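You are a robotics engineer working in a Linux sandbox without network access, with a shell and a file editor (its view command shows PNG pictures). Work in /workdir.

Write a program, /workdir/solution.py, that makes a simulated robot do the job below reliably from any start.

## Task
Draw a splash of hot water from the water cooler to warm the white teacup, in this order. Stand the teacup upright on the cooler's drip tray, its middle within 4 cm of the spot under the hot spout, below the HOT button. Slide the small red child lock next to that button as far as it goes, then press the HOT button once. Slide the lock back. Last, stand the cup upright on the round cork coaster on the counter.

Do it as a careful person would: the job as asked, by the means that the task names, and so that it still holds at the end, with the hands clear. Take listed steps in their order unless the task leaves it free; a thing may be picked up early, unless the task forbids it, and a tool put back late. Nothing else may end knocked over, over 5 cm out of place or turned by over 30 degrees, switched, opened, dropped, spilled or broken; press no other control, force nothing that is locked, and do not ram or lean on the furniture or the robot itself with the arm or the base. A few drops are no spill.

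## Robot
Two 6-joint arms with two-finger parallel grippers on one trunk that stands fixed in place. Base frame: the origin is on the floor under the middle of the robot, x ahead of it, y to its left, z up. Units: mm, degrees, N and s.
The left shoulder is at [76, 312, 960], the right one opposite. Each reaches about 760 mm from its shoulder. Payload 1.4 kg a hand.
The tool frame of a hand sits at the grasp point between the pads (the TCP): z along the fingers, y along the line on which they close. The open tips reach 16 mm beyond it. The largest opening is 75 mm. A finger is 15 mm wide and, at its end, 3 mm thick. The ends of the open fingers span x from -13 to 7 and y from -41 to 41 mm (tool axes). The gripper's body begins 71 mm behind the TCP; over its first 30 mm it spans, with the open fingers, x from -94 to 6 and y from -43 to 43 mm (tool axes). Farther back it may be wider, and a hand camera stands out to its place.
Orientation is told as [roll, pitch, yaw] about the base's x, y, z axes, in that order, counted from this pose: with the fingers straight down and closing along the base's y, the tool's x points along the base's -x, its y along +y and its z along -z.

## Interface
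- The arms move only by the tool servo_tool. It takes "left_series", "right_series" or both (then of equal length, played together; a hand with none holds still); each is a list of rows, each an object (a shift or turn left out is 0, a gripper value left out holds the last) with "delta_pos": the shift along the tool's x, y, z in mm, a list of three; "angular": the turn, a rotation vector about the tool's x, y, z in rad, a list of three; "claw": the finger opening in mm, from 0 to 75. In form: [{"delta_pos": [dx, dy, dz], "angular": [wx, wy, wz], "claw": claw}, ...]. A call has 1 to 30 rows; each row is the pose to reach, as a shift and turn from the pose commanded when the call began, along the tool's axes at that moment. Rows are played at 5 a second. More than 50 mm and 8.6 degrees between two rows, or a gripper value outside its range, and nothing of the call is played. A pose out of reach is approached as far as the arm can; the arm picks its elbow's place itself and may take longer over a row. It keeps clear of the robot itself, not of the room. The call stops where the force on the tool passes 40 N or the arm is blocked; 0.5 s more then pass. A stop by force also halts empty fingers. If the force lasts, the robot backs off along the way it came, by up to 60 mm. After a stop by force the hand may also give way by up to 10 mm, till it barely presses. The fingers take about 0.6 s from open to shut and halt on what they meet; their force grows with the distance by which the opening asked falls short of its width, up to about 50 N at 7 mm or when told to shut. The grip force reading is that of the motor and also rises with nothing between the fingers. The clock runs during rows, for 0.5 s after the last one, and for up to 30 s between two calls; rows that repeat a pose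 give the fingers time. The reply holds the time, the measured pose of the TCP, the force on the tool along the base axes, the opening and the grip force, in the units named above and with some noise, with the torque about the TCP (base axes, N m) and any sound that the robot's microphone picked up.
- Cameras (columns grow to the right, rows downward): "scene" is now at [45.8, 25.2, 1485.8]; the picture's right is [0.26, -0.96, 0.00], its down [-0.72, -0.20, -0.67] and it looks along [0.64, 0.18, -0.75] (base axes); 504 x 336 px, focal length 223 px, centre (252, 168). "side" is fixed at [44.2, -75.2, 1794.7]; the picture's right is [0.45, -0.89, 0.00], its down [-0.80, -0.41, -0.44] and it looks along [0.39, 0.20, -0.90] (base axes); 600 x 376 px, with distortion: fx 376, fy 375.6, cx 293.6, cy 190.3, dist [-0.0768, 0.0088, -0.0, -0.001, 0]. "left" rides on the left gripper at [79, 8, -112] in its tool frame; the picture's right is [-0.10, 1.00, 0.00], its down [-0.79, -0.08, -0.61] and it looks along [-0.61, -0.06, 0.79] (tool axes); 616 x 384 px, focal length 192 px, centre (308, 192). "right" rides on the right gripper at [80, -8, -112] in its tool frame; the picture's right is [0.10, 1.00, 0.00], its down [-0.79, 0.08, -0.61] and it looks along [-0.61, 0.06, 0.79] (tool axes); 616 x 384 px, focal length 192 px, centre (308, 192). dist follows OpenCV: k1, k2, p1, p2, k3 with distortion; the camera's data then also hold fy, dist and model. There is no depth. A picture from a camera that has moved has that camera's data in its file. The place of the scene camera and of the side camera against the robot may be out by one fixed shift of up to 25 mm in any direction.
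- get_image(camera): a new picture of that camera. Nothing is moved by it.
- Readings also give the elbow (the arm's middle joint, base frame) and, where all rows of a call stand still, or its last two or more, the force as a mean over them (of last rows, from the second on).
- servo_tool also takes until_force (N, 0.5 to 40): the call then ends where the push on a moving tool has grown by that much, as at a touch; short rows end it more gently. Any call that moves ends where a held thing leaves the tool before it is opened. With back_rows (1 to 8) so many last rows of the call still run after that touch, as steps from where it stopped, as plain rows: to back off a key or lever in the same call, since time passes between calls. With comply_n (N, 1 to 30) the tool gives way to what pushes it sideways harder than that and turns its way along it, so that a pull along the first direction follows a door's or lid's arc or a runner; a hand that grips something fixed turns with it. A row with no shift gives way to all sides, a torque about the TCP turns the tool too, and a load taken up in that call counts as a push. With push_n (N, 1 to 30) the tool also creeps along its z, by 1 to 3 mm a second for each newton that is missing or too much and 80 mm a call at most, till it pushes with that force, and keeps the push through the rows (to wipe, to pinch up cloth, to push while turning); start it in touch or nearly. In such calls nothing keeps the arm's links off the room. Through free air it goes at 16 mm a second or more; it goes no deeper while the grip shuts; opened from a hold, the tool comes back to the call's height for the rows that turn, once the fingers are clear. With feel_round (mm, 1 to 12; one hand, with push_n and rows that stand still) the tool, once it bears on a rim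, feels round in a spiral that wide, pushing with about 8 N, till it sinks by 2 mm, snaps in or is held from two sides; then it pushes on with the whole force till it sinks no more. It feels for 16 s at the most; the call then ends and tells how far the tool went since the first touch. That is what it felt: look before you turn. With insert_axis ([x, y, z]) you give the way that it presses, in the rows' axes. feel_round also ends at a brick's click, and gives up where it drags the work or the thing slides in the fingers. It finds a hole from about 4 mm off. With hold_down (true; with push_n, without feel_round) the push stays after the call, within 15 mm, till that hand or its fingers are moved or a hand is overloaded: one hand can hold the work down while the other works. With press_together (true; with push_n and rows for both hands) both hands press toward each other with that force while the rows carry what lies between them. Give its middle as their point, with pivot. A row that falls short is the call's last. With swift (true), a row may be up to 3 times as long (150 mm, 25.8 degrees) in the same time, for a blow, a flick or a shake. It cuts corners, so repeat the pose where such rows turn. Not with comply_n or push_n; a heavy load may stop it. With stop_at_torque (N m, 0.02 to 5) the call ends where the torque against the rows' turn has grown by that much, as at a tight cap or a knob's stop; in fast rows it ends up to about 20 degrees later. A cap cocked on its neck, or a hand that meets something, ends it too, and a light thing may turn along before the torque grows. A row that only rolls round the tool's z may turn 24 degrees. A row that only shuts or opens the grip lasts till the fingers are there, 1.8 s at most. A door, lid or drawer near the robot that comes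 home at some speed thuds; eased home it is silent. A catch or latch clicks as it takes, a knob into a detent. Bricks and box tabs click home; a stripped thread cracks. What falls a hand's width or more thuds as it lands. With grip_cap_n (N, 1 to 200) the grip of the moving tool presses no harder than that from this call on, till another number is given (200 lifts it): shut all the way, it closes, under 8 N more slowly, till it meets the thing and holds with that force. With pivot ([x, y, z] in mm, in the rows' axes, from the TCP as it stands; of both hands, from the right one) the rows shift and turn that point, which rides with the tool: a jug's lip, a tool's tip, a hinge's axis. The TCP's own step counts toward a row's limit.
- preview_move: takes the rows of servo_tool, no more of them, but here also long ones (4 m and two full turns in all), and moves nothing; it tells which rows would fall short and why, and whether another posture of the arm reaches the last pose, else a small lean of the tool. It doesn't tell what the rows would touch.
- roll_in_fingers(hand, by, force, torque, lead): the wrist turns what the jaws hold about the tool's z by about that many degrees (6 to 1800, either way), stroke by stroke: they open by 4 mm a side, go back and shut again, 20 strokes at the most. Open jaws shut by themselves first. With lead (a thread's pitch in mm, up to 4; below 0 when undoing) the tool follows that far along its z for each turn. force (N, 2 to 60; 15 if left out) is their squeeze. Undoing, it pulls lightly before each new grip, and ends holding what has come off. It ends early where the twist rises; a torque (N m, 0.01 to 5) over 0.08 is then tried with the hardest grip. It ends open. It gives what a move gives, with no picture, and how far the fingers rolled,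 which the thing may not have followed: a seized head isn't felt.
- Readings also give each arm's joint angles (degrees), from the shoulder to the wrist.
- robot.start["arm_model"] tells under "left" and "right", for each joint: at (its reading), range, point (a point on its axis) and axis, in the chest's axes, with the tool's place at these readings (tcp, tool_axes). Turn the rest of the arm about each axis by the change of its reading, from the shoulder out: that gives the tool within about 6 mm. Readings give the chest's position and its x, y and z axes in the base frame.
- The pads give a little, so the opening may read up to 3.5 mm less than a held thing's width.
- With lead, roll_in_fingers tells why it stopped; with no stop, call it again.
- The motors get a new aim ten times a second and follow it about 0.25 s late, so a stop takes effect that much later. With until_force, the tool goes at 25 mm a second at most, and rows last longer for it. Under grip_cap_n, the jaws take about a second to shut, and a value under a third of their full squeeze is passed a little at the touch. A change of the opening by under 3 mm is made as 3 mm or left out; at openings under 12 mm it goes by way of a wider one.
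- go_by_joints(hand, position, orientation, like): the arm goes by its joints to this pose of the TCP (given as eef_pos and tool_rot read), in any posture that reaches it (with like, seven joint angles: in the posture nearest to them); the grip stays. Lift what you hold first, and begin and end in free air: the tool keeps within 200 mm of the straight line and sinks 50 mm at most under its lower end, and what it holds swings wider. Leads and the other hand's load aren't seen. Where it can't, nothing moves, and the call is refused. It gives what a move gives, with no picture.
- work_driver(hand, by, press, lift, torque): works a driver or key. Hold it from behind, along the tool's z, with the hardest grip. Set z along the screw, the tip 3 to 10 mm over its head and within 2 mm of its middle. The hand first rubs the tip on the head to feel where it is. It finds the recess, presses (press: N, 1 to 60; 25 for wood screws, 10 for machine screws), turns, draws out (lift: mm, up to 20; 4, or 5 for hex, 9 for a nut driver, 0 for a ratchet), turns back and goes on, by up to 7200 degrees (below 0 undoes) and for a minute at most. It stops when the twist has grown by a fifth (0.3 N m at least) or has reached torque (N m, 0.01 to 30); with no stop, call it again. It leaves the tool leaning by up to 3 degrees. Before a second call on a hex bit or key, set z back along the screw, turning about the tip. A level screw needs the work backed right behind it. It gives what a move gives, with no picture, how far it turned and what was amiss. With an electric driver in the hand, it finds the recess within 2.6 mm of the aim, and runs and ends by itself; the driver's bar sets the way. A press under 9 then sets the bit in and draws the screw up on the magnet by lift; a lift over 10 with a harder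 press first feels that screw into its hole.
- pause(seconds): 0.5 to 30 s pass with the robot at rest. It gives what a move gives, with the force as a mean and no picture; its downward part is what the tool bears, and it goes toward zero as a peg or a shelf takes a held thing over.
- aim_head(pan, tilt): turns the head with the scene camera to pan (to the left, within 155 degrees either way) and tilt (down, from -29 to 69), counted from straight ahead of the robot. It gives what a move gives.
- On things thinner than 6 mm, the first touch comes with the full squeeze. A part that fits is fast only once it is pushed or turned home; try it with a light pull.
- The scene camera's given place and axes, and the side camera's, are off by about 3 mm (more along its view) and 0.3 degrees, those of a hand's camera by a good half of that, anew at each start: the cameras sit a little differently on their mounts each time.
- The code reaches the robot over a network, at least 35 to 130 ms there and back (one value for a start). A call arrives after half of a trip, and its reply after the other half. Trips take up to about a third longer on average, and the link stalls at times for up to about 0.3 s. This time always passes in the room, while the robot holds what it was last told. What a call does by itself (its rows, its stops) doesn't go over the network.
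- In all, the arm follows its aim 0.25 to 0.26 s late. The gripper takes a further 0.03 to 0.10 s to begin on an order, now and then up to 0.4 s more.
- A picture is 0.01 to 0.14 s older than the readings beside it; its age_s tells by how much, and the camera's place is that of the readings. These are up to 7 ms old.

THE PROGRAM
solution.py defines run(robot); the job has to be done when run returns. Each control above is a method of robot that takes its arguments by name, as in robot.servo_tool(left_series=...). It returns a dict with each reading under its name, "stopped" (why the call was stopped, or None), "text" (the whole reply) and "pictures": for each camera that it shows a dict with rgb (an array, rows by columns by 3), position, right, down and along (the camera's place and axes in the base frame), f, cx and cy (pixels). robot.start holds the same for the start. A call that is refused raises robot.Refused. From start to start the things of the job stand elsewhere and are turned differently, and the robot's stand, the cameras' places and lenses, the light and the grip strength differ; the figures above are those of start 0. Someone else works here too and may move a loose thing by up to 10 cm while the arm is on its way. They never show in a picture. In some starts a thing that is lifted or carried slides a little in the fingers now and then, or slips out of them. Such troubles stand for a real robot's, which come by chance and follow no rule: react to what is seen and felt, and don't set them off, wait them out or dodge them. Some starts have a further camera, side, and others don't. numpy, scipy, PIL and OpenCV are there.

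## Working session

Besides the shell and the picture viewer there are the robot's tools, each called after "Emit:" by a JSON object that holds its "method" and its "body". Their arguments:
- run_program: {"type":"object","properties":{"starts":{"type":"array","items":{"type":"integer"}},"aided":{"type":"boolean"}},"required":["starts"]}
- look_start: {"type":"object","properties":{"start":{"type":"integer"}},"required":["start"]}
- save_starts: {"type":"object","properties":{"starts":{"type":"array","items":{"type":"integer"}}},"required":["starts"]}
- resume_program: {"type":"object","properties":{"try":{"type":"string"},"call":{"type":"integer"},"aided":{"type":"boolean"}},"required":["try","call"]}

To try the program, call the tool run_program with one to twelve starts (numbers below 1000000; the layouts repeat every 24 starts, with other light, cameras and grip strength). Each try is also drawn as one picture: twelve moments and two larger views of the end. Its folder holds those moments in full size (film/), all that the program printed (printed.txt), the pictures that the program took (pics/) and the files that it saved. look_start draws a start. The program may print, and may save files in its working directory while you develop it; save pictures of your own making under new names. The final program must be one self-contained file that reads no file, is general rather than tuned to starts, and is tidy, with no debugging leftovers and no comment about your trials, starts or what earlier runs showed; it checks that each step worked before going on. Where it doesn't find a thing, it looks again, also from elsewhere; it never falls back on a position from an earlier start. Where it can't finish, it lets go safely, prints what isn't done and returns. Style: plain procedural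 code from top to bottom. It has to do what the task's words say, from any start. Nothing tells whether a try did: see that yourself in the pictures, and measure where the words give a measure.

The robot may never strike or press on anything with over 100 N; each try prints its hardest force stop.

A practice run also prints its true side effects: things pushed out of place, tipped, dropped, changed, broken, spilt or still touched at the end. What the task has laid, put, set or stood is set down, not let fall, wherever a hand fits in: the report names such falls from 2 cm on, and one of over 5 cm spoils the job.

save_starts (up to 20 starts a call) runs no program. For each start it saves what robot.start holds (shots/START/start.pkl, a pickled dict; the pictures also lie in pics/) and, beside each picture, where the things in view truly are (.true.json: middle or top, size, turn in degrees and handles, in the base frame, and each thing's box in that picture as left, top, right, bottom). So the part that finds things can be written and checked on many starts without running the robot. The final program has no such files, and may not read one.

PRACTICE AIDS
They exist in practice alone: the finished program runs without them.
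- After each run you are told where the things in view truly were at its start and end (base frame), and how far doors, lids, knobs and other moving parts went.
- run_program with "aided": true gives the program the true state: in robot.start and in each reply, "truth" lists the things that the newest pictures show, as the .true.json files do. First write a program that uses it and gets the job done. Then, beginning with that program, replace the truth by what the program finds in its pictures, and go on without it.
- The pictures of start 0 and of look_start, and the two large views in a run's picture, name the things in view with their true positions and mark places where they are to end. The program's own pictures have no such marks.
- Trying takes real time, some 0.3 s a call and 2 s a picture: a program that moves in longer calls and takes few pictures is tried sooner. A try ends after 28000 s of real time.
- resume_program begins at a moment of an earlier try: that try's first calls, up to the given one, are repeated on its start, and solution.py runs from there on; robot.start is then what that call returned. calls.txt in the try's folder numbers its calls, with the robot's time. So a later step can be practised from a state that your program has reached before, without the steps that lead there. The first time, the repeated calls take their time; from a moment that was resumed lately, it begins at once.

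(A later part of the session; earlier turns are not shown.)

```bash
cd /workdir && wc -l src/*.py && cat src/a_head.py src/b_vision.py
```

```text
  103 src/a_head.py
  201 src/b_vision.py
   88 src/c_vision2.py
  137 src/d_motion.py
  461 src/e_task.py
  990 total
"""Warm the white teacup with a splash of hot water from the water cooler.

Lengths are in mm, angles in degrees, places in the robot's base frame. A hand
truly lies a little off its readings, so each hand measures what it is about to
touch with its own camera, and contact is felt by the hand ceasing to follow.
"""
from itertools import product
from types import SimpleNamespace

import cv2
import numpy as np
from scipy.ndimage import distance_transform_edt, gaussian_filter1d, map_coordinates
from scipy.optimize import least_squares
from scipy.spatial.transform import Rotation

UP = np.array([0.0, 0.0, 1.0])
FINGERS_DOWN = np.diag([-1.0, 1.0, -1.0])
HEADINGS = np.arange(-180, 180, 3.0)
WORKTOP_HEIGHT = 910.0

# Columns: brightness, yellowness and redness, scaled so that 1 is a clear difference.
CONTRAST = np.array([[1, 1, 1], [1, 1, -1], [1, -2, 0]]) / [0.35, 0.05, 0.04]

# Round things are outlines of (depth below the top, radius).
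CUP = [(0, 42.5), (1, 43), (6, 42.6), (12, 42), (19, 41), (26, 39.7), (32, 38),
       (37, 36.2), (42, 33.6), (47, 30.2), (52, 25.8), (62, 20)]
CUP_HANDLE = [(6, 44), (5, 51), (8, 59), (14, 64), (19, 65), (24, 64), (31, 59), (36, 51), (41, 44), (44, 34)]
COASTER = [(0, 44.5)]
CUP_HEIGHT = 62.0
COASTER_HEIGHT = 6.0

# The cooler's parts, from the middle of the HOT button's face: x inward, y left, z up.
HOT = np.array([3.0, 0, 0])
COLD = np.array([3.0, -120, 0])
LOCK = np.array([0.5, 65, 0])
LOCK_TRAVEL = 22.0
UNDER_SPOUT = np.array([72.0, 0, -300])
GRILLE = np.array([[17.0, 53, -300], [132, 53, -300], [132, -173, -300], [17, -173, -300]])

# The arms: ranges of the six working joints, and how the fingers take things.
JOINT_RANGES = np.array([[-148, 173], [-88, 118], [25, 175], [-88, 88], [2, 178], [-118, 118]])
HANDS = ("left", "right")
HEAD_VIEWS = [(5, 52), (25, 56), (-35, 52), (45, 50), (-65, 50), (0, 38)]
FINGERTIP = 16.0
HANDLE_TILT = 52.0
PANEL_TILT = 72.0
HANDLE_GRASP = (-56, 0, -24)
LOOK_ON_COUNTER = (-78, 0, 55)
LOOK_ON_TRAY = (-100, 0, 25)
MOST_FORCE = 33.0
TRIES = 4


class Mishap(Exception):
    """A step did not work, but may on another try."""


class Unfinished(Exception):
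    """A step did not work and cannot be put right."""


# ---------------------------------------------------------------- geometry

def unit(v):
    return v / np.linalg.norm(v, axis=-1, keepdims=True)


def wrap(degrees):
    return (degrees + 180) % 360 - 180


def heading(degrees):
    angle = np.radians(degrees)
    return np.stack([np.cos(angle), np.sin(angle), 0 * angle], -1)


def bearing(v):
    return np.degrees(np.arctan2(v[1], v[0]))


def gap(a, b):
    """Distance between two places as seen from above."""
    return np.linalg.norm((a - b)[..., :2], axis=-1)


def turn(rotation_vector):
    return Rotation.from_rotvec(rotation_vector, degrees=True).as_matrix()


def yawed(yaw):
    return turn(yaw * UP)


def aim(yaw, tilt, roll=0.0):
    """Tool axes with the fingers tilted from straight down toward a heading."""
    return Rotation.from_euler("ZXY", [yaw, roll, -tilt], degrees=True).as_matrix() @ FINGERS_DOWN


def grid(centre, reach, step, heights=(0,)):
    span = np.arange(-reach, reach + 1, step)
    return centre + np.stack(np.meshgrid(span, span, heights), -1).reshape(-1, 3)


# ---------------------------------------------------------------- pictures

def camera_axes(pic):
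    return np.column_stack([pic["right"], pic["down"], pic["along"]])


def project(pic, points):
    local = (points - pic["position"]) @ camera_axes(pic)
    return local[..., :2] / np.maximum(local[..., 2:], 1.0) * pic["f"] + [pic["cx"], pic["cy"]]


def sight_line(pic, pixel):
    return unit(camera_axes(pic) @ np.r_[(pixel - [pic["cx"], pic["cy"]]) / pic["f"], 1.0])


def sample(image, pixels):
    """The image's channels at these pixels, NaN outside it."""
    at = [pixels[..., 1], pixels[..., 0]]
    return np.stack([map_coordinates(image[..., k], at, order=1, cval=np.nan)
                     for k in range(image.shape[2])], -1)


def colour_cues(rgb):
    """Brightness, yellowness and redness, scaled so that 1 is a clear difference."""
    total = rgb.sum(-1, keepdims=True) + 30
    return np.concatenate([np.log(total) * CONTRAST[0, 0], rgb @ CONTRAST[:, 1:] / total], -1)


def unlikeness(own, other):
    """How much a colour differs from a thing's own, where 1 is a clear difference."""
    return np.linalg.norm((other - own) @ CONTRAST, axis=-1) / (own.sum(-1) + 30)


def likely_places(pic, shape, tops, colour_fits):
    """The places where the colour is even within a round thing's outline and steps across it, best first."""
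    depth, radius = np.array(shape).T
    sights = tops - depth.max() / 3 * UP - pic["position"]
    distance = np.linalg.norm(sights, axis=1)[:, None, None]
    across = unit(np.cross(sights, UP))
    ways = heading(np.arange(7.5, 360, 15)) @ np.stack([across, unit(np.cross(sights, across)), sights], 1)
    normals = ways - 40 * sights[:, None] / distance ** 2
    flat = normals * [1, 1, 0]
    ring = (radius * np.linalg.norm(flat, axis=2)[..., None] - depth * normals[..., 2:]).argmax(2)
    edge = tops[:, None] + radius[ring, None] * unit(flat) - depth[ring, None] * UP
    margin = np.maximum(4.5, 1.6 * distance / pic["f"])
    inner, outer = (sample(pic["soft"], project(pic, edge + k * margin * ways)) for k in (-1, 1))
    grain = np.concatenate([sample(pic["grain"], project(pic, edge - k * margin * ways)) for k in (2.5, 4.5)], 1)

    def share(values, full, unseen):
        return np.nan_to_num(np.minimum(values / full, 1), nan=unseen).mean(1)

    score = (share(unlikeness(inner, outer), 1.1, 0.5) - share(unlikeness(inner, np.roll(inner, 1, 1)), 1.5, 0.8) / 2
             - share(grain[..., 0], 0.3, 0.8) / 4)
    score[~colour_fits(np.median(np.nan_to_num(colour_cues(inner) - colour_cues(outer)), axis=1))] = 0
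    found = []
    while len(found) < 8 and score.max() > 0.25:
        best = score.argmax()
        found.append(tops[best])
        score[np.linalg.norm(tops - tops[best], axis=1) < 20] = 0
    return found


def posed(pose, points):
    """Points of a thing whose pose is its top's middle and its lean about x and y."""
    return points @ turn([pose[3], pose[4], 0]).T + pose[:3]


def solid(shape):
    return np.vstack([radius * heading(np.arange(0, 360, 3.0)) - depth * UP for depth, radius in shape])


def outline(pic, pose, body):
    """Points spread evenly along a body's outline, and their outward normals in the picture."""
    pixels = project(pic, posed(pose, body))
    corners = cv2.convexHull(pixels.astype(np.float32), returnPoints=False)[:, 0]
    corners = np.r_[corners, corners[0]]
    run = np.r_[0, np.cumsum(np.linalg.norm(np.diff(pixels[corners], axis=0), axis=1))]
    stops = np.linspace(0, run[-1], 90, endpoint=False)
    points = np.column_stack([np.interp(stops, run, body[corners, k]) for k in range(3)])
    edge = project(pic, posed(pose, points))
    normals = unit(np.roll(edge, -1, 0) - np.roll(edge, 1, 0))[:, ::-1] * [1, -1]
    return points, normals * np.sign(np.sum(normals * (edge - edge.mean(0))))


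def colour_edges(pic, pixels, normals, reach):
    """Where the colour steps along each normal, and how clearly (0 to 1)."""
    offsets = np.linspace(-2 * reach, 2 * reach, 49)
    strips = sample(pic["soft"], pixels[:, None] + offsets[:, None] * normals[:, None])
    unlike = unlikeness(strips[:, 2:12].mean(1, keepdims=True), strips)
    level = np.clip(np.median(unlike[:, 34:], axis=1, keepdims=True), 0.8, 6)
    total = np.cumsum(np.minimum(unlike / level, 1), axis=1)
    rise = np.nan_to_num(total[:, 16:] - 2 * total[:, 8:-8] + total[:, :-16]) / 8
    shift = offsets[8:-8][rise.argmax(1)] + reach / 24
    return pixels + normals * shift[:, None], np.clip((rise.max(1) - 0.25) / 0.4, 0, 1)


def near_lip(pic, pose, reach, width):
    """The bright line of the cup's near rim: model points, normals, pixels and clearness."""
    points = 41.5 * heading(bearing(pic["position"] - pose[:3]) + np.linspace(-50, 50, 25))
    pixels = project(pic, posed(pose, points))
    normals = unit(np.gradient(pixels, axis=0))[:, ::-1] * [1, -1]
    offsets = np.linspace(-reach, reach, 25)
    below, on, above = (sample(pic["cues"], pixels[:, None] + (offsets + side)[:, None] * normals[:, None])[..., 0]
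                        for side in (-width, 0, width))
    ridge = np.nan_to_num(on - np.maximum(below, above))
    return points, normals, pixels + normals * offsets[ridge.argmax(1)][:, None], np.clip(ridge.max(1) / 0.15, 0, 1)


def step(pic, pixels, others):
    return np.nan_to_num(unlikeness(sample(pic["soft"], pixels), sample(pic["soft"], others)))


def crispness(pic, pixels, normals, width):
    """Near 1 where the colour steps across a line but not along its inner side, near 0 in clutter."""
    inner, along = pixels - 3 * width * normals, width * normals[:, ::-1] * [1, -1]
    across = step(pic, pixels - width * normals, pixels + width * normals)
    lengthwise = step(pic, inner - along, inner + along)
    return (across - lengthwise) / (across + lengthwise + 0.1)


def fit_round(pic, shape, top, height, height_doubt):
    """Fit an upright round thing to its outline; the fit's quality is above 1 where it is plain to see."""
    body = solid(shape)
    middle = np.r_[top[:2], height, 0, 0]
    slack = np.r_[200, 200, height_doubt, [7 * pic["lean_doubt"]] * 2]
    pose = np.clip(np.r_[top, 0, 0], middle - 0.9 * slack, middle + 0.9 * slack)
    scale = pic["f"] / np.linalg.norm(top - pic["position"])
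    for search in (8, 5, 3, 3):
        reach = max(search * scale, 2.5)
        points, normals = outline(pic, pose, body)
        seen, weight = colour_edges(pic, project(pic, posed(pose, points)), normals, reach)
        parts = [(points, normals, seen, weight * np.where(points[:, 2] < -45, 0.5, 1))]
        if shape is CUP:
            parts.append(near_lip(pic, pose, reach, max(2.5 * scale, 1.5)))
        points, normals, seen, weight = map(np.concatenate, zip(*parts))

        def misses(pose):
            return np.sum((project(pic, posed(pose, points)) - seen) * normals, axis=1)

        def costs(pose):
            off = misses(pose) / max(reach / 5, 0.6)
            return np.r_[np.sign(off) * np.sqrt(weight * np.log1p(off ** 2)), pose[3:] / pic["lean_doubt"]]

        pose = least_squares(costs, pose, bounds=(middle - slack, middle + slack)).x
    width = max(1.5 * scale, 1.0)
    share = np.mean((np.abs(misses(pose)) < width) & (weight > 0.3))
    points, normals = outline(pic, pose, body)
    quality = share + crispness(pic, project(pic, posed(pose, points)), normals, width).mean()
    return SimpleNamespace(top=pose[:3], pose=pose, quality=quality)


def find_round(pic, shape, tops, height_doubt, colour_fits):
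    """The best fit of a round thing with its top near one of these places, or None."""
    fits = [fit_round(pic, shape, top, np.median(tops[:, 2]), height_doubt)
            for top in likely_places(pic, shape, tops, colour_fits)]
    return max((fit for fit in fits if fit.quality > 0.8), key=lambda fit: fit.quality, default=None)


def find_cup(pic, rims, height_doubt):
    return find_round(pic, CUP, rims, height_doubt, lambda d: (d[:, 0] > -1.4) & (d[:, 1] < 0.5) | (d[:, 0] > 2))


def find_coaster(pic, tops, height_doubt):
    return find_round(pic, COASTER, tops, height_doubt,
                      lambda d: (d[:, 0] > -1.2) & (d[:, 1] > 1.0) & (d[:, 2] < 0.7 * d[:, 1]))


def handle_evidence(pic, cup):
    """For each of HEADINGS, how much speaks for the handle pointing that way; 0 where it would be hidden."""
    depth, radius = np.array(CUP_HANDLE).T
    loop = np.vstack([np.column_stack([radius, side + 0 * radius, -depth]) for side in (-5, 5)])
    body = cv2.convexHull(project(pic, posed(cup.pose, solid(CUP) * [1.04, 1.04, 1])).astype(np.float32))
    lip = np.nanmedian(sample(pic["cues"], project(pic, posed(cup.pose, 41.5 * heading(HEADINGS)))), axis=0)
    width = max(1.5 * pic["f"] / np.linalg.norm(cup.top - pic["position"]), 1.0)
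    toward = heading(bearing(pic["position"] - cup.top))
    evidence = []
    for angle in HEADINGS:
        points, normals = outline(pic, cup.pose, loop @ yawed(angle).T)
        pixels = project(pic, posed(cup.pose, points))
        beside = np.array([cv2.pointPolygonTest(body, pixel, False) < 0 for pixel in pixels.tolist()])
        visible = (beside | (points @ toward > 40)) & (gap(points, UP) > 48)
        crisp = np.mean([crispness(pic, pixels + k * width * normals, normals, width) for k in (-1, 0, 1)], axis=0)
        unlike = np.linalg.norm(sample(pic["cues"], pixels - 2 * width * normals) - lip, axis=1)
        evidence.append(np.nansum((crisp - np.minimum(unlike / 7, 0.3))[visible]))
    return gaussian_filter1d(evidence, 0.8, mode="wrap")


def likeliest_heading(evidence):
    """The heading with the most evidence, and whether it is well ahead of all others."""
    best = HEADINGS[evidence.argmax()]
    return best, evidence.max() - evidence[np.abs(wrap(HEADINGS - best)) > 25].max() > 4


def blobs(mask, least):
    """Middle and area of each patch in a mask, lettering filled in."""
    contours = cv2.findContours(mask.astype(np.uint8), cv2.RETR_EXTERNAL, cv2.CHAIN_APPROX_SIMPLE)[0]
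    moments = [cv2.moments(cv2.convexHull(contour)) for contour in contours]
    found = [(np.array([m["m10"], m["m01"]]) / m["m00"], m["m00"]) for m in moments if m["m00"] >= least]
    return sorted(found, key=lambda blob: -blob[1])[:40]
```

```bash
cd /workdir && cat src/c_vision2.py src/d_motion.py
```

```text
def cooler_points(pose, points):
    """Points of the cooler, whose pose is its place, its lean about x and y and its heading."""
    return posed(pose, points @ yawed(pose[5]).T)


def fit_cooler(pic, pixels, start, corners=None):
    """Fit the cooler's pose and the lock's slide to the lock, HOT, COLD and, if given, the grille's corners."""
    def misses(x):
        parts = np.array([LOCK + x[6] * UP, HOT, COLD])
        off = (project(pic, cooler_points(x, parts)) - pixels).ravel()
        if corners is not None:
            off = np.r_[off, 0.6 * (project(pic, cooler_points(x, GRILLE)) - corners).ravel()]
        return off

    def doubts(x):
        return np.r_[x[3:5] / pic["lean_doubt"] / 4, (x[5] - start[5]) / 30, (x[6] - np.clip(x[6], -1, LOCK_TRAVEL + 1))]

    x = least_squares(lambda x: np.r_[misses(x), doubts(x)], start).x
    return SimpleNamespace(pose=x, pixels=pixels, slide=x[6], miss=np.abs(np.r_[misses(x), doubts(x)]).max())


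def find_buttons(pic):
    """The cooler by its small red lock, red HOT and blue COLD button in a row, or None."""
    r, g, b = cv2.split(pic["rgb"].astype(np.float32))
    reds = blobs((r > 1.8 * g) & (r > 1.6 * b) & (r > 70) & (b > 0.7 * g), 8)
    blues = blobs((b > 1.7 * r) & (b > 1.2 * g) & (b > 90), 15)
    fits = []
    for lock, hot, cold in product(reds, reds, blues):
        span = cold[0] - hot[0]
        along, aside = np.array([span, span[::-1] * [1, -1]]) @ (lock[0] - hot[0]) / (span @ span + 1)
        if not (-0.9 < along < -0.25 and abs(aside) < 0.3 and 0.02 < hot[1] / (span @ span) < 0.25
                and 0.15 < lock[1] / hot[1] < 1.0 and 0.35 < cold[1] / hot[1] < 2.8):
            continue
        sight = sight_line(pic, hot[0])
        distance = 120 / np.linalg.norm(sight - sight_line(pic, cold[0]))
        fit = fit_cooler(pic, np.array([lock[0], hot[0], cold[0]]),
                         np.r_[pic["position"] + distance * sight, 0, 0, bearing(sight), 0])
        if fit.miss < 2.5 and abs(fit.pose[2] - WORKTOP_HEIGHT) < 150:
            fits.append(fit)
    return min(fits, key=lambda fit: fit.miss, default=None)


def find_grille(pic, buttons):
    """The cooler fitted to its buttons and to the bright bars of its drip tray, or None."""
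    expected = project(pic, cooler_points(buttons.pose, GRILLE))
    pitch = int(np.linalg.norm(expected[0] - expected[3]) / 13) | 1
    grey = cv2.GaussianBlur(pic["rgb"].min(2), (0, 0), 0.6)
    bars = cv2.morphologyEx(grey, cv2.MORPH_TOPHAT, np.ones((1, pitch), np.uint8))
    region = cv2.fillConvexPoly(np.zeros_like(grey), expected.astype(np.int32), 1)
    region = cv2.dilate(region, np.ones((51, 51), np.uint8)) > 0
    if not region.any():
        return None
    mask = ((bars > 0.35 * np.percentile(bars[region], 97)) & region).astype(np.uint8)
    mask = cv2.morphologyEx(mask, cv2.MORPH_CLOSE, np.ones((1, pitch + 2), np.uint8))
    mask = cv2.morphologyEx(mask, cv2.MORPH_OPEN, np.ones((5, 5), np.uint8))
    contours = cv2.findContours(mask, cv2.RETR_EXTERNAL, cv2.CHAIN_APPROX_NONE)[0]
    if not contours:
        return None
    hull = cv2.convexHull(max(contours, key=cv2.contourArea)).astype(np.float32)
    if len(hull) < 4:
        return None
    corners = cv2.approxPolyN(hull, 4).reshape(4, 2)
    apart = np.linalg.norm((expected - expected.mean(0))[:, None] - (corners - corners.mean(0)), axis=2)
    fit = fit_cooler(pic, buttons.pixels, buttons.pose, corners[apart.argmin(1)])
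    return fit if fit.miss < 3.0 else None


def find_counter(pic):
    """The coaster and the places of the worktop round it, each with its distance from an edge, or None."""
    step = 8
    places = grid(np.array([400.0, 0, WORKTOP_HEIGHT]), 800, step)
    coaster = find_coaster(pic, places[(places[:, 0] > 100) & (gap(places, UP) < 950)] + COASTER_HEIGHT * UP, 0.1)
    if coaster is None or coaster.quality < 1.3:
        return None
    cues = sample(pic["cues"], project(pic, places))
    near = gap(places, coaster.top)
    off = cues - np.nanmedian(cues[(near > 55) & (near < 100)], axis=0)
    alike = (off[:, 0] > -1.3) & (np.abs(off[:, 2]) < 1.5) | (near < 50)
    size = round(len(places) ** 0.5)
    mask = cv2.medianBlur(alike.reshape(size, size).astype(np.uint8), 5)
    mask = cv2.morphologyEx(mask, cv2.MORPH_OPEN, cv2.getStructuringElement(cv2.MORPH_ELLIPSE, (7, 7)))
    labels = cv2.connectedComponents(mask)[1]
    top = labels == labels.flat[near.argmin()]
    top = distance_transform_edt(distance_transform_edt(~top) * step <= 120) * step > 120
    room = distance_transform_edt(top) * step
    return SimpleNamespace(coaster=coaster.top, places=places[top.ravel()], room=room[top])


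# ---------------------------------------------------------------- arms

def shoulder(bot, hand):
    return np.array(bot.now["chest position"]) + [60, 300 if hand == "left" else -300, 0]


def nearer_hand(bot, place):
    return min(HANDS, key=lambda hand: gap(shoulder(bot, hand), place))


def outward(bot, hand, place):
    return bearing(place - shoulder(bot, hand))


def leeway(bot, hand, place, axes):
    """Degrees that the tightest joint has left with the tool in this pose; below 0 it is out of reach."""
    wrist = place + axes @ [-43.6, 0, -166.5] - shoulder(bot, hand)
    ahead = heading(bearing(wrist))
    aside = np.cross(UP, ahead)
    x, _, z = axes.T
    pitch = np.arctan2(z @ ahead, z[2]) % (2 * np.pi)
    link = np.sin(pitch) * ahead + np.cos(pitch) * UP
    forearm_end = wrist - 74 * link
    out, up = forearm_end @ ahead - 20, forearm_end[2]
    bend = np.arccos(np.clip((out ** 2 + up ** 2 - 264 ** 2 - 252.3 ** 2) / (2 * 264 * 252.3), -1, 1))
    lift = np.arctan2(out, up) - np.arctan2(252.3 * np.sin(bend), 264 + 252.3 * np.cos(bend))
    elbow = bend + np.radians(13.76)
    swivel = np.cross(aside, link)
    mirror = 1 if hand == "right" else -1
    joints = np.degrees([mirror * np.arctan2(ahead[1], ahead[0]), lift, elbow, pitch - lift - elbow,
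                         np.pi / 2 - mirror * np.arcsin(z @ aside), np.arctan2(x @ np.cross(z, swivel), x @ swivel)])
    return min((joints - JOINT_RANGES[:, 0]).min(), (JOINT_RANGES[:, 1] - joints).min())


def tool(bot, hand):
    """The measured place and axes of a hand."""
    axes = Rotation.from_euler("xyz", bot.now[hand + "_tool_rot"], degrees=True).as_matrix() @ FINGERS_DOWN
    return np.array(bot.now[hand + "_eef_pos"], float), axes


def note_release(bot):
    """Remember that the cup has left the fingers, and whether that was down at the drip tray."""
    bot.cup_on_tray = tool(bot, bot.held.hand)[0][2] < WORKTOP_HEIGHT - 150
    bot.held = None


def play(bot, hand, rows, **options):
    """Play rows, and complain if they are stopped or the cup leaves the fingers."""
    reply = bot.robot.servo_tool(**{hand + "_series": rows}, **options)
    bot.now.update(reply)
    bot.clicked |= "click" in str(reply.get("heard"))
    if bot.held and bot.held.hand == hand and reply[hand + "_opening"] < bot.held.least_opening:
        note_release(bot)
        raise Mishap("the cup slipped out of the fingers")
    if reply["stopped"]:
        raise Mishap(f"the {hand} arm was stopped ({reply['stopped']})")


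def nudge(bot, hand, shift):
    """Shift the command without turning the tool."""
    local = tool(bot, hand)[1].T @ shift
    count = int(np.linalg.norm(local) // 15) + 1
    play(bot, hand, [{"delta_pos": (local * k / count).tolist()} for k in range(1, count + 1)])


def move(bot, hand, place, axes, step=30.0, within=None):
    """Go straight to a pose, turning about the cup if one is held; if asked, correct until within so many mm."""
    holding = bot.held and bot.held.hand == hand
    pivot = bot.held.offset if holding else np.zeros(3)
    for correction in range(5 if within else 1):
        here, facing = tool(bot, hand)
        spin = Rotation.from_matrix(facing.T @ axes).as_rotvec(degrees=True)
        if correction and np.linalg.norm(place - here) < within and np.linalg.norm(spin) < 2:
            break
        shift = facing.T @ (place + axes @ pivot - here) - pivot
        count = int(min(30, 1 + max(np.linalg.norm(shift) / step, np.linalg.norm(spin) / 6)))
        shares = np.arange(1, count + 1) / count * (0.8 if correction else 1)
        play(bot, hand, [{"delta_pos": (pivot + share * shift - turn(share * spin) @ pivot).tolist(),
                          "angular": np.radians(share * spin).tolist()} for share in shares])
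    if np.linalg.norm(tool(bot, hand)[0] - place) > (12 if within else 45):
        raise Mishap(f"the {hand} hand did not get to where it was sent")
    if holding:
        bot.held.trail.append((place, axes))


def grip(bot, hand, opening):
    """Set the fingers and return the opening that they come to."""
    play(bot, hand, [{"claw": opening}] * 4)
    return bot.now[hand + "_opening"]


def force(bot, hand):
    return np.array(bot.now[hand + "_contact_force"], float)


def feel(bot, hand, way, limit, lag_at_touch=8.0, least=0.0, yielding=False):
    """Creep along a way until the hand stops following, then ease off; returns how far it went.

    The hand keeps to its line or, if yielding, gives way to what pushes it sideways.
    """
    start = tool(bot, hand)[0]
    went = [0.0]
    while went[-1] < limit:
        aside = 0.4 * force(bot, hand) if yielding else 0.7 * (start - tool(bot, hand)[0])
        nudge(bot, hand, 3 * way + np.clip(aside - (aside @ way) * way, -3, 3))
        went.append((tool(bot, hand)[0] - start) @ way)
        lag = 3 * (len(went) - 1) - went[-1]
        stalled = len(went) > 3 and went[-1] - went[-3] < 2.2 and lag > lag_at_touch and went[-1] >= least
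        if stalled or np.linalg.norm(force(bot, hand)) > MOST_FORCE or lag > 90:
            nudge(bot, hand, -max(lag - lag_at_touch / 2, 0) * way)
            break
    return went[-1]


def park(bot, hand, swing=55):
    """Draw a hand up and back to its own side, out of the head's view."""
    here, axes = tool(bot, hand)
    base = shoulder(bot, hand)
    yaw = swing if hand == "left" else -swing
    goal = base + 270 * heading(yaw) + 90 * UP
    if gap(here, goal) > 60:
        now = outward(bot, hand, here)
        move(bot, hand, base + np.clip(gap(here, base), 270, 330) * heading(now) + 90 * UP, aim(now, 35))
        if abs(now - yaw) > 60:
            move(bot, hand, base + 290 * heading((now + yaw) / 2) + 90 * UP, aim((now + yaw) / 2, 35))
    move(bot, hand, goal, aim(yaw, 35), within=10)


def swing_toward(bot, hand, place):
    """Swing a raised hand round its shoulder until it faces a place."""
    base = shoulder(bot, hand)
    now, yaw = outward(bot, hand, tool(bot, hand)[0]), outward(bot, hand, place)
    if abs(yaw - now) > 40:
        for between in np.linspace(now, yaw, int(abs(yaw - now) // 60) + 2)[1:]:
            move(bot, hand, base + 290 * heading(between) + 100 * UP, aim(between, 35))
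```

```bash
cd /workdir && cat src/e_task.py; cat dev/mk.sh dev/wrap.py
```

```text
# ---------------------------------------------------------------- looking

def picture(bot, camera):
    pic = dict(bot.robot.get_image(camera=camera)["pictures"][camera])
    for key in ("position", "right", "down", "along"):
        pic[key] = np.array(pic[key], float)
    pic["soft"] = cv2.GaussianBlur(pic["rgb"].astype(np.float32), (0, 0), 0.7)
    pic["grain"] = unlikeness(cv2.GaussianBlur(pic["soft"], (0, 0), 2), pic["soft"])[..., None]
    pic["cues"] = colour_cues(pic["soft"])
    pic["lean_doubt"] = 0.05 if camera == "scene" else 2.0
    return pic


def levelled(bot, hand, pose):
    """A thing's place for the hand that sees it, given how upright things seem to lean in its picture."""
    here = tool(bot, hand)[0]
    return here + turn([pose[3], pose[4], 0]).T @ (pose[:3] - here)


def search_room(bot, finder, what, cameras=("scene",)):
    """Look round, with the head turned and the arms swung in several ways, until the finder finds something."""
    views = np.roll(HEAD_VIEWS, -bot.attempt, axis=0).tolist()
    for swing in (55, 10, 85):
        for hand in HANDS:
            park(bot, hand, swing)
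        for pan, tilt in views:
            bot.now.update(bot.robot.aim_head(pan=pan, tilt=tilt))
            bot.now.update(bot.robot.pause(seconds=0.5))
            for camera in cameras if [pan, tilt] == views[0] else ("scene",):
                found = finder(picture(bot, camera))
                if found is not None:
                    return found
    raise Unfinished(f"{what} cannot be seen")


def locate_cup(bot):
    """The place of the rim of the cup on the worktop, as the head sees it."""
    def finder(pic):
        bot.counter = bot.counter or find_counter(pic)
        if bot.counter is None:
            return None
        places = bot.counter.places
        in_reach = np.minimum(*(gap(places, shoulder(bot, hand)) for hand in HANDS)) < 720
        return find_cup(pic, places[in_reach] + CUP_HEIGHT * UP, 0.1)

    return search_room(bot, finder, "the upright cup by the coaster").top


def locate_coaster(bot):
    """Bring the coaster's place up to date, unless the head finds it covered."""
    def finder(pic):
        coaster = find_coaster(pic, bot.counter.places + COASTER_HEIGHT * UP, 0.1)
        return coaster.top if coaster and coaster.quality > 1.3 else bot.counter.coaster

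    bot.counter.coaster = search_room(bot, finder, "the coaster")


def places_round(guess):
    return grid(guess, 120, 5, (-24, -12, 0, 12, 24))


def close_look(bot, hand, finder, guess, viewpoint, what):
    """Measure a round thing with a hand's camera; a faint or unexpected find has to be seen twice."""
    glimpsed = False
    for sidestep in (0, 10, -10, 20, -20):
        place, axes = viewpoint(guess)
        if leeway(bot, hand, place, axes) < 0:
            break
        move(bot, hand, place + sidestep * axes[:, 1] + abs(sidestep) / 2 * UP, axes, within=6)
        pic = picture(bot, hand)
        found = finder(pic, places_round(guess), 40)
        if found is not None:
            found.pic, found.place = pic, levelled(bot, hand, found.pose)
            off = np.linalg.norm(found.place - guess)
            if off < 22 and found.quality > 1.1 or off < 12 and glimpsed:
                return found
            guess, glimpsed = found.place, True
    raise Mishap(f"the {hand} hand did not see {what}")


def inspect_cup(bot, hand, rim):
    """The cup's rim and the way its handle points, seen from as steeply above as the arm allows."""
    def viewpoint(rim):
        for tilt in range(5, 60, 5):
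            axes = aim(outward(bot, hand, rim) + swerve, tilt)
            place = rim - 20 * UP - axes @ [28, 0, 100]
            if leeway(bot, hand, place, axes) > 6:
                break
        return place, axes

    swing_toward(bot, hand, rim)
    evidence = np.zeros(len(HEADINGS))
    for swerve in (0, 35, -35):
        if swerve and leeway(bot, hand, *viewpoint(rim)) < 6:
            continue
        cup = close_look(bot, hand, find_cup, rim, viewpoint, "the cup")
        evidence += handle_evidence(cup.pic, cup)
        rim, (handle, sure) = cup.place, likeliest_heading(evidence)
        if sure:
            break
    return rim, handle


def measure_cooler(bot):
    """Find the cooler, and measure it with the camera of the hand that will work it."""
    rough = search_room(bot, find_buttons, "the cooler's buttons", ("scene",) + HANDS).pose
    hand = bot.server = nearer_hand(bot, rough[:3])
    bot.hot, bot.facing = rough[:3], rough[5]
    swing_toward(bot, hand, bot.hot)
    grip(bot, hand, 0)
    for offset in ([-130, -55, 90], [-150, -45, 110], [-115, -70, 100], [-165, -55, 85]):
        move(bot, hand, at_cooler(bot, offset), aim(bot.facing, 35), within=6)
        pic = picture(bot, hand)
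        buttons = find_buttons(pic)
        fit = buttons and find_grille(pic, buttons)
        if fit:
            bot.hot, bot.facing = levelled(bot, hand, fit.pose), fit.pose[5]
            return
    raise Mishap("the cooler's buttons and drip tray cannot be made out")


def at_cooler(bot, offset):
    return bot.hot + yawed(bot.facing) @ offset


# ---------------------------------------------------------------- handling the cup

def handle_pose(rim, yaw, offset=HANDLE_GRASP):
    return rim + yawed(yaw) @ offset, aim(yaw, HANDLE_TILT)


def rim_pose(rim, yaw, tilt, side, height=-8):
    return rim + yawed(yaw) @ [2, 40 * side, height], aim(yaw, tilt, -7 * side)


def handle_leeway(bot, hand, rim, yaw):
    """The joints' leeway for looking at the cup and taking its handle along a heading."""
    if abs(wrap(yaw - outward(bot, hand, rim))) > 50:
        return -1.0
    return min(leeway(bot, hand, *handle_pose(rim, yaw, offset)) for offset in (HANDLE_GRASP, LOOK_ON_COUNTER))


def best_heading(bot, hands, rim):
    """The heading of a hold on the handle that suits these hands best."""
    return max(range(-120, 121, 4), key=lambda yaw: min(
        min(handle_leeway(bot, hand, rim, yaw), 15) - abs(yaw - outward(bot, hand, rim)) / 5 for hand in hands))


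def sight_before_grasp(bot, hand, rim, handle, viewpoint):
    """The rim's place from close by, after checking that a cup that was moved has not been turned."""
    cup = close_look(bot, hand, find_cup, rim, viewpoint, "the cup")
    seen, sure = likeliest_heading(handle_evidence(cup.pic, cup))
    if not bot.cup_on_tray and (gap(cup.place, rim) > 45 or sure and abs(wrap(seen - handle)) > 25):
        raise Mishap("the cup does not stand as it did")
    return cup.place


def close_on_cup(bot, hand, rim, widths):
    """Shut the fingers and check that they hold a part of the cup that wide."""
    if not widths[0] < grip(bot, hand, 0) < widths[1]:
        raise Mishap("the fingers missed the cup")
    here, axes = tool(bot, hand)
    bot.held = SimpleNamespace(hand=hand, offset=axes.T @ (rim - here), least_opening=widths[0] / 2,
                               trail=[(here, axes)])


def take_handle(bot, hand, rim, yaw, look_from):
    """Take the cup by its handle, approaching along a heading, and lift it a little."""
    grip(bot, hand, 75)
    rim = sight_before_grasp(bot, hand, rim, yaw + 180, lambda rim: handle_pose(rim, yaw, look_from))
    place, axes = handle_pose(rim, yaw)
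    if leeway(bot, hand, place, axes) < 0:
        raise Mishap("the cup's handle is out of reach")
    grip(bot, hand, 55)
    move(bot, hand, *handle_pose(rim, yaw, (-70, 0, -20)), step=15, within=4)
    move(bot, hand, place, axes, step=8, within=2.5)
    close_on_cup(bot, hand, rim, (7, 24))
    move(bot, hand, place + 22 * UP, axes, step=8)


def set_down(bot, hand, place, axes):
    """Lower the cup from just above this pose of the hand until it stands, and let go."""
    move(bot, hand, place + 26 * UP, axes, step=15, within=3)
    nudge(bot, hand, -9 * UP)
    room = tool(bot, hand)[0][2] - place[2]
    if feel(bot, hand, -UP, room + 30, least=room - 20) >= room + 30:
        raise Mishap("the cup met nothing to stand on")
    note_release(bot)
    grip(bot, hand, bot.now[hand + "_opening"] + 40)


def leave_cup(bot, hand, rim, yaw):
    """Set down the cup that hangs by its handle, and draw the fingers off it."""
    set_down(bot, hand, *handle_pose(rim, yaw))
    move(bot, hand, *handle_pose(rim, yaw, (-88, 0, 0)), step=12)
    grip(bot, hand, 75)


def transfer_spot(bot):
    """The rim's place for a cup on free worktop, as near to the hand that works the cooler as is safe."""
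    counter = bot.counter
    free = counter.places[(counter.room >= 80) & (gap(counter.places, counter.coaster) > 105)]
    free = free[gap(free, shoulder(bot, bot.server)) > 400]
    if not len(free):
        raise Unfinished("there is no free place on the counter")
    return free[gap(free, shoulder(bot, bot.server)).argmin()] + CUP_HEIGHT * UP


def plan_turn(bot, hand, rim, handle, spot, wanted):
    """Tilt, side of the rim and the two headings that bring the handle nearest to the wanted way."""
    def headings(place, tilt, side):
        return [(off, outward(bot, hand, place) + off) for off in range(-90, 91, 6)
                if all(leeway(bot, hand, *rim_pose(place, outward(bot, hand, place) + off, tilt, side, height)) > 6
                       for height in (-8, 55))]

    plans = []
    for tilt, side in product((26, 36, 46), (1, -1)):
        for (off, take), (off_after, put) in product(headings(rim, tilt, side), headings(spot, tilt, side)):
            if abs(wrap(handle - take - 90 * side)) > 75 and abs(put - take) < 170:
                cost = 4 * abs(wrap(handle + put - take - wanted)) + tilt + (off ** 2 + off_after ** 2) / 80
                plans.append((cost, tilt, side, take, put))
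    if not plans:
        raise Mishap("the cup is out of reach")
    return min(plans)[1:]


def turn_cup(bot, hand, rim, handle, spot, wanted):
    """Carry the cup by its rim to the spot, turning its handle toward the wanted way."""
    tilt, side, take, put = plan_turn(bot, hand, rim, handle, spot, wanted)
    grip(bot, hand, 42)
    rim = sight_before_grasp(bot, hand, rim, handle, lambda rim: rim_pose(rim, take, tilt, side, 55))
    place, axes = rim_pose(rim, take, tilt, side)
    move(bot, hand, place + 30 * UP, axes, step=15, within=4)
    move(bot, hand, place, axes, step=10, within=3)
    close_on_cup(bot, hand, rim, (2, 12))
    move(bot, hand, place + 35 * UP, axes, step=10)
    spot = np.r_[spot[:2], rim[2]]
    move(bot, hand, *rim_pose(spot, put, tilt, side, 27), step=20)
    set_down(bot, hand, *rim_pose(spot, put, tilt, side))
    move(bot, hand, *rim_pose(spot, put, tilt, side, 60), step=15)
    return spot


def fetch_from_counter(bot, taker):
    """End with the cup's handle in the taker's fingers, well above the counter."""
    rim = locate_cup(bot)
    hand = nearer_hand(bot, rim)
    rim, handle = inspect_cup(bot, hand, rim)
    for turns in range(TRIES):
        if handle_leeway(bot, taker, rim, handle + 180) > 4:
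            break
        if turns == TRIES - 1:
            raise Mishap("the cup's handle could not be turned toward the hand")
        spot = transfer_spot(bot)
        rim = turn_cup(bot, hand, rim, handle, spot, outward(bot, taker, spot) + 175)
        rim, handle = inspect_cup(bot, hand, rim)
    if hand != taker:
        park(bot, hand)
        swing_toward(bot, taker, rim)
    take_handle(bot, taker, rim, handle + 180, LOOK_ON_COUNTER)
    here, axes = tool(bot, taker)
    move(bot, taker, here + 25 * UP, axes, step=12)


def pass_cooler(bot, down):
    """Lead the hand along the cooler's front, down to the drip tray or up from it."""
    route = [[-165, 10, 100], [-135, 0, -125], [-100, 0, -225]]
    for offset in route if down else route[::-1]:
        move(bot, bot.server, at_cooler(bot, offset), aim(bot.facing, HANDLE_TILT), step=22)


def wanted_on_tray(bot):
    return at_cooler(bot, UNDER_SPOUT + [-3, 0, CUP_HEIGHT])


def fetch_from_tray(bot):
    swing_toward(bot, bot.server, bot.hot)
    pass_cooler(bot, down=True)
    take_handle(bot, bot.server, wanted_on_tray(bot), bot.facing, LOOK_ON_TRAY)


def cup_to_tray(bot):
    hand, rim = bot.server, wanted_on_tray(bot)
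    if bot.cup_on_tray:
        fetch_from_tray(bot)
    else:
        fetch_from_counter(bot, hand)
        pass_cooler(bot, down=True)
    leave_cup(bot, hand, rim, bot.facing)
    cup = close_look(bot, hand, find_cup, rim, lambda rim: handle_pose(rim, bot.facing, LOOK_ON_TRAY), "the cup")
    if gap(cup.place, rim) > 20:
        raise Mishap("the cup does not stand under the hot spout")
    pass_cooler(bot, down=False)


def cup_to_transfer_spot(bot, hands):
    """Stand the held cup where all these hands can take its handle."""
    hand, spot = bot.held.hand, transfer_spot(bot)
    yaw = best_heading(bot, hands, spot)
    move(bot, hand, *handle_pose(spot + 50 * UP, yaw), step=22)
    leave_cup(bot, hand, spot, yaw)
    move(bot, hand, *handle_pose(spot, yaw, LOOK_ON_COUNTER), step=20)


def cup_to_coaster(bot):
    locate_coaster(bot)
    rim = bot.counter.coaster + CUP_HEIGHT * UP
    hand = nearer_hand(bot, rim)
    if bot.cup_on_tray:
        fetch_from_tray(bot)
        pass_cooler(bot, down=False)
        if handle_leeway(bot, bot.server, rim, best_heading(bot, [bot.server], rim)) > 12:
            hand = bot.server
        else:
            cup_to_transfer_spot(bot, [bot.server, hand])
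    if not bot.held:
        fetch_from_counter(bot, hand)
    yaw = best_heading(bot, [hand], rim)
    coaster = close_look(bot, hand, find_coaster, bot.counter.coaster,
                         lambda top: handle_pose(top + (CUP_HEIGHT + 55) * UP, yaw), "the coaster")
    rim = coaster.place + CUP_HEIGHT * UP
    leave_cup(bot, hand, rim, yaw)
    cup = close_look(bot, hand, find_cup, rim, lambda rim: handle_pose(rim, yaw, LOOK_ON_COUNTER), "the cup")
    foot = posed(cup.pose, -CUP_HEIGHT * UP)
    under = find_coaster(cup.pic, places_round(foot), 40)
    if gap(foot, (under if under and under.quality > 1.1 else coaster).top) > 16:
        raise Mishap("the cup does not stand in the middle of the coaster")
    park(bot, hand)


# ---------------------------------------------------------------- working the cooler

def look_at_panel(bot):
    """The places of HOT and of the lock for the hand, and how far the lock is slid up."""
    hand = bot.server
    swing_toward(bot, hand, bot.hot)
    grip(bot, hand, 38)
    for offset in ([-55, 63, 48], [-75, 45, 62], [-70, 70, 65], [-90, 20, 60]):
        move(bot, hand, at_cooler(bot, offset), aim(bot.facing, PANEL_TILT), within=6)
        fit = find_buttons(picture(bot, hand))
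        if fit and np.linalg.norm(fit.pose[:3] - bot.hot) < 45:
            hot, lock = cooler_points(fit.pose, np.array([[0, 0, 0], LOCK + fit.slide * UP]))
            return hot, lock, fit.slide
    raise Mishap("the cooler's buttons cannot be made out")


def slide_lock(bot, goal):
    """Pinch the lock and slide it to its upper or lower stop, until it is seen to be there."""
    hand, axes, inward = bot.server, aim(bot.facing, PANEL_TILT), heading(bot.facing)
    way = UP if goal else -UP
    for attempt in range(TRIES + 1):
        _, lock, slide = look_at_panel(bot)
        if abs(slide - goal) < 3:
            return
        if attempt == TRIES:
            raise Unfinished("the child lock does not slide")
        place = lock - FINGERTIP * axes[:, 2]
        move(bot, hand, place - 18 * inward, axes, step=15, within=2.5)
        move(bot, hand, place - 4 * inward, axes, step=5, within=2.5)
        feel(bot, hand, inward, 16, lag_at_touch=5)
        nudge(bot, hand, -7 * inward)
        if 14 < grip(bot, hand, 0) < 25:
            feel(bot, hand, way, 32, lag_at_touch=18 + 12 * attempt, least=abs(slide - goal) - 3, yielding=True)
        grip(bot, hand, 38)
        nudge(bot, hand, -35 * inward)


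def open_lock(bot):
    slide_lock(bot, LOCK_TRAVEL)


def shut_lock(bot):
    slide_lock(bot, 0)


def press_hot(bot):
    """Press HOT with the shut fingertips until it clicks, and come off it at once; never after it has clicked."""
    hand, axes, inward = bot.server, aim(bot.facing, PANEL_TILT), heading(bot.facing)
    if bot.attempt and bot.clicked:
        return
    bot.clicked = False
    hot = look_at_panel(bot)[0]
    grip(bot, hand, 0)
    place = hot - FINGERTIP * axes[:, 2]
    move(bot, hand, place - 25 * inward, axes, step=15, within=3)
    move(bot, hand, place - 10 * inward, axes, step=5, within=2.5)
    sent = 0
    while not bot.clicked and sent < 60 and np.linalg.norm(force(bot, hand)) < MOST_FORCE:
        nudge(bot, hand, 3 * inward)
        sent += 3
    nudge(bot, hand, 3 * inward)
    nudge(bot, hand, -(sent + 25) * inward)
    if not bot.clicked:
        raise Mishap("the HOT button did not click")


# ---------------------------------------------------------------- the job

def withdraw(bot):
    """Take a held cup back the way it came, and bring both hands clear of everything."""
    if bot.held:
        hand, trail = bot.held.hand, bot.held.trail
        for pose in trail[:0:-1]:
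            move(bot, hand, *pose, step=22)
        set_down(bot, hand, *trail[0])
    for hand in HANDS:
        here, axes = tool(bot, hand)
        depth, beside, height = yawed(-bot.facing) @ (here - bot.hot)
        at_cooler_front = hand == bot.server and beside < 200 and height < 70
        if not (at_cooler_front and height > -100 and bot.now[hand + "_opening"] < 3):
            grip(bot, hand, min(bot.now[hand + "_opening"] + 25, 75))
        if at_cooler_front:
            move(bot, hand, at_cooler(bot, [min(depth, -110), beside, height + 5]), axes, step=15)
            for level in (max(height, -125), 100):
                move(bot, hand, at_cooler(bot, [-150, 0, level]), aim(bot.facing, HANDLE_TILT))
        elif here[2] < WORKTOP_HEIGHT + 115:
            move(bot, hand, np.r_[here[:2], WORKTOP_HEIGHT + 125], axes, step=15)
        park(bot, hand)


def get_clear(bot):
    """Withdraw, trying again if that is hindered too."""
    for _ in range(TRIES):
        try:
            return withdraw(bot)
        except (Mishap, bot.robot.Refused) as trouble:
            print(f"Trouble while withdrawing: {trouble}.")


def succeeds(bot, step):
    """Do a step, getting clear and beginning it again after a mishap."""
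    for bot.attempt in range(TRIES):
        try:
            step(bot)
            return True
        except (Mishap, Unfinished, bot.robot.Refused) as trouble:
            print(f"Trouble: {trouble}.")
            get_clear(bot)
            if isinstance(trouble, Unfinished) or bot.held:
                break
    return False


def run(robot):
    bot = SimpleNamespace(robot=robot, now=dict(robot.start), attempt=0, server=None, hot=np.zeros(3), facing=0.0,
                          counter=None, held=None, cup_on_tray=False, clicked=False)
    to_do = {measure_cooler: "find the water cooler",
             cup_to_tray: "stand the cup under the hot spout",
             open_lock: "slide the child lock open",
             press_hot: "press HOT",
             shut_lock: "slide the child lock back",
             cup_to_coaster: "stand the cup on the coaster"}
    for step in list(to_do):
        if not succeeds(bot, step):
            if step in (open_lock, press_hot) and succeeds(bot, shut_lock):
                del to_do[shut_lock]
                get_clear(bot)
            print("Not done:", "; ".join(to_do.values()))
            return
        del to_do[step]
    print("Done: the cup stands on the coaster with its splash of hot water.")
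cd /workdir; cat src/a_head.py src/b_vision.py src/c_vision2.py src/d_motion.py src/e_task.py > solution.py
if [ "$1" != final ]; then cat dev/wrap.py >> solution.py; fi
python -m pyflakes solution.py 2>/dev/null; python -c "import ast;ast.parse(open('solution.py').read())"; wc -l solution.py


# ---- development logging
import pickle, inspect, traceback
_run = run
class Spy:
    def __init__(s, r):
        s.r = r; s.start = r.start; s.Refused = r.Refused; s.log = []; s.last = dict(r.start); s.calls = []
    def __getattr__(s, name):
        f = getattr(s.r, name)
        def g(**kw):
            rep = f(**kw); s.last.update({k: v for k, v in rep.items() if k != 'pictures'})
            tag = '/'.join(fr.function for fr in inspect.stack(0)[1:9][::-1] if fr.function not in ('run', '_run', 'g', 'look', 'succeeds', 'play', 'picture', '<module>'))
            if name == 'get_image':
                s.log.append(dict(tag=tag, cam=kw['camera'], rep=rep, call=len(s.calls) + 1, last={k: v for k, v in s.last.items() if k not in ('pictures', 'text')}))
            s.calls.append(dict(name=name, tag=tag, kw=kw, rep={k: v for k, v in rep.items() if k != 'pictures'}))
            return rep
        return g
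def run(robot):
    np.set_printoptions(precision=1, suppress=True)
    spy = Spy(robot)
    _look = close_look
    def look(bot, hand, finder, guess, viewpoint, what):
        f = _look(bot, hand, finder, guess, viewpoint, what); spy.log[-1]['found'] = dict(pose=f.pose, quality=f.quality, place=f.place, what=what); return f
    globals()['close_look'] = look
    try:
        _run(spy)
    except Exception:
        print(traceback.format_exc()[-350:])
    finally:
        pickle.dump(spy.log, open('log.pkl', 'wb')); pickle.dump(spy.calls, open('calls.pkl', 'wb'))
```

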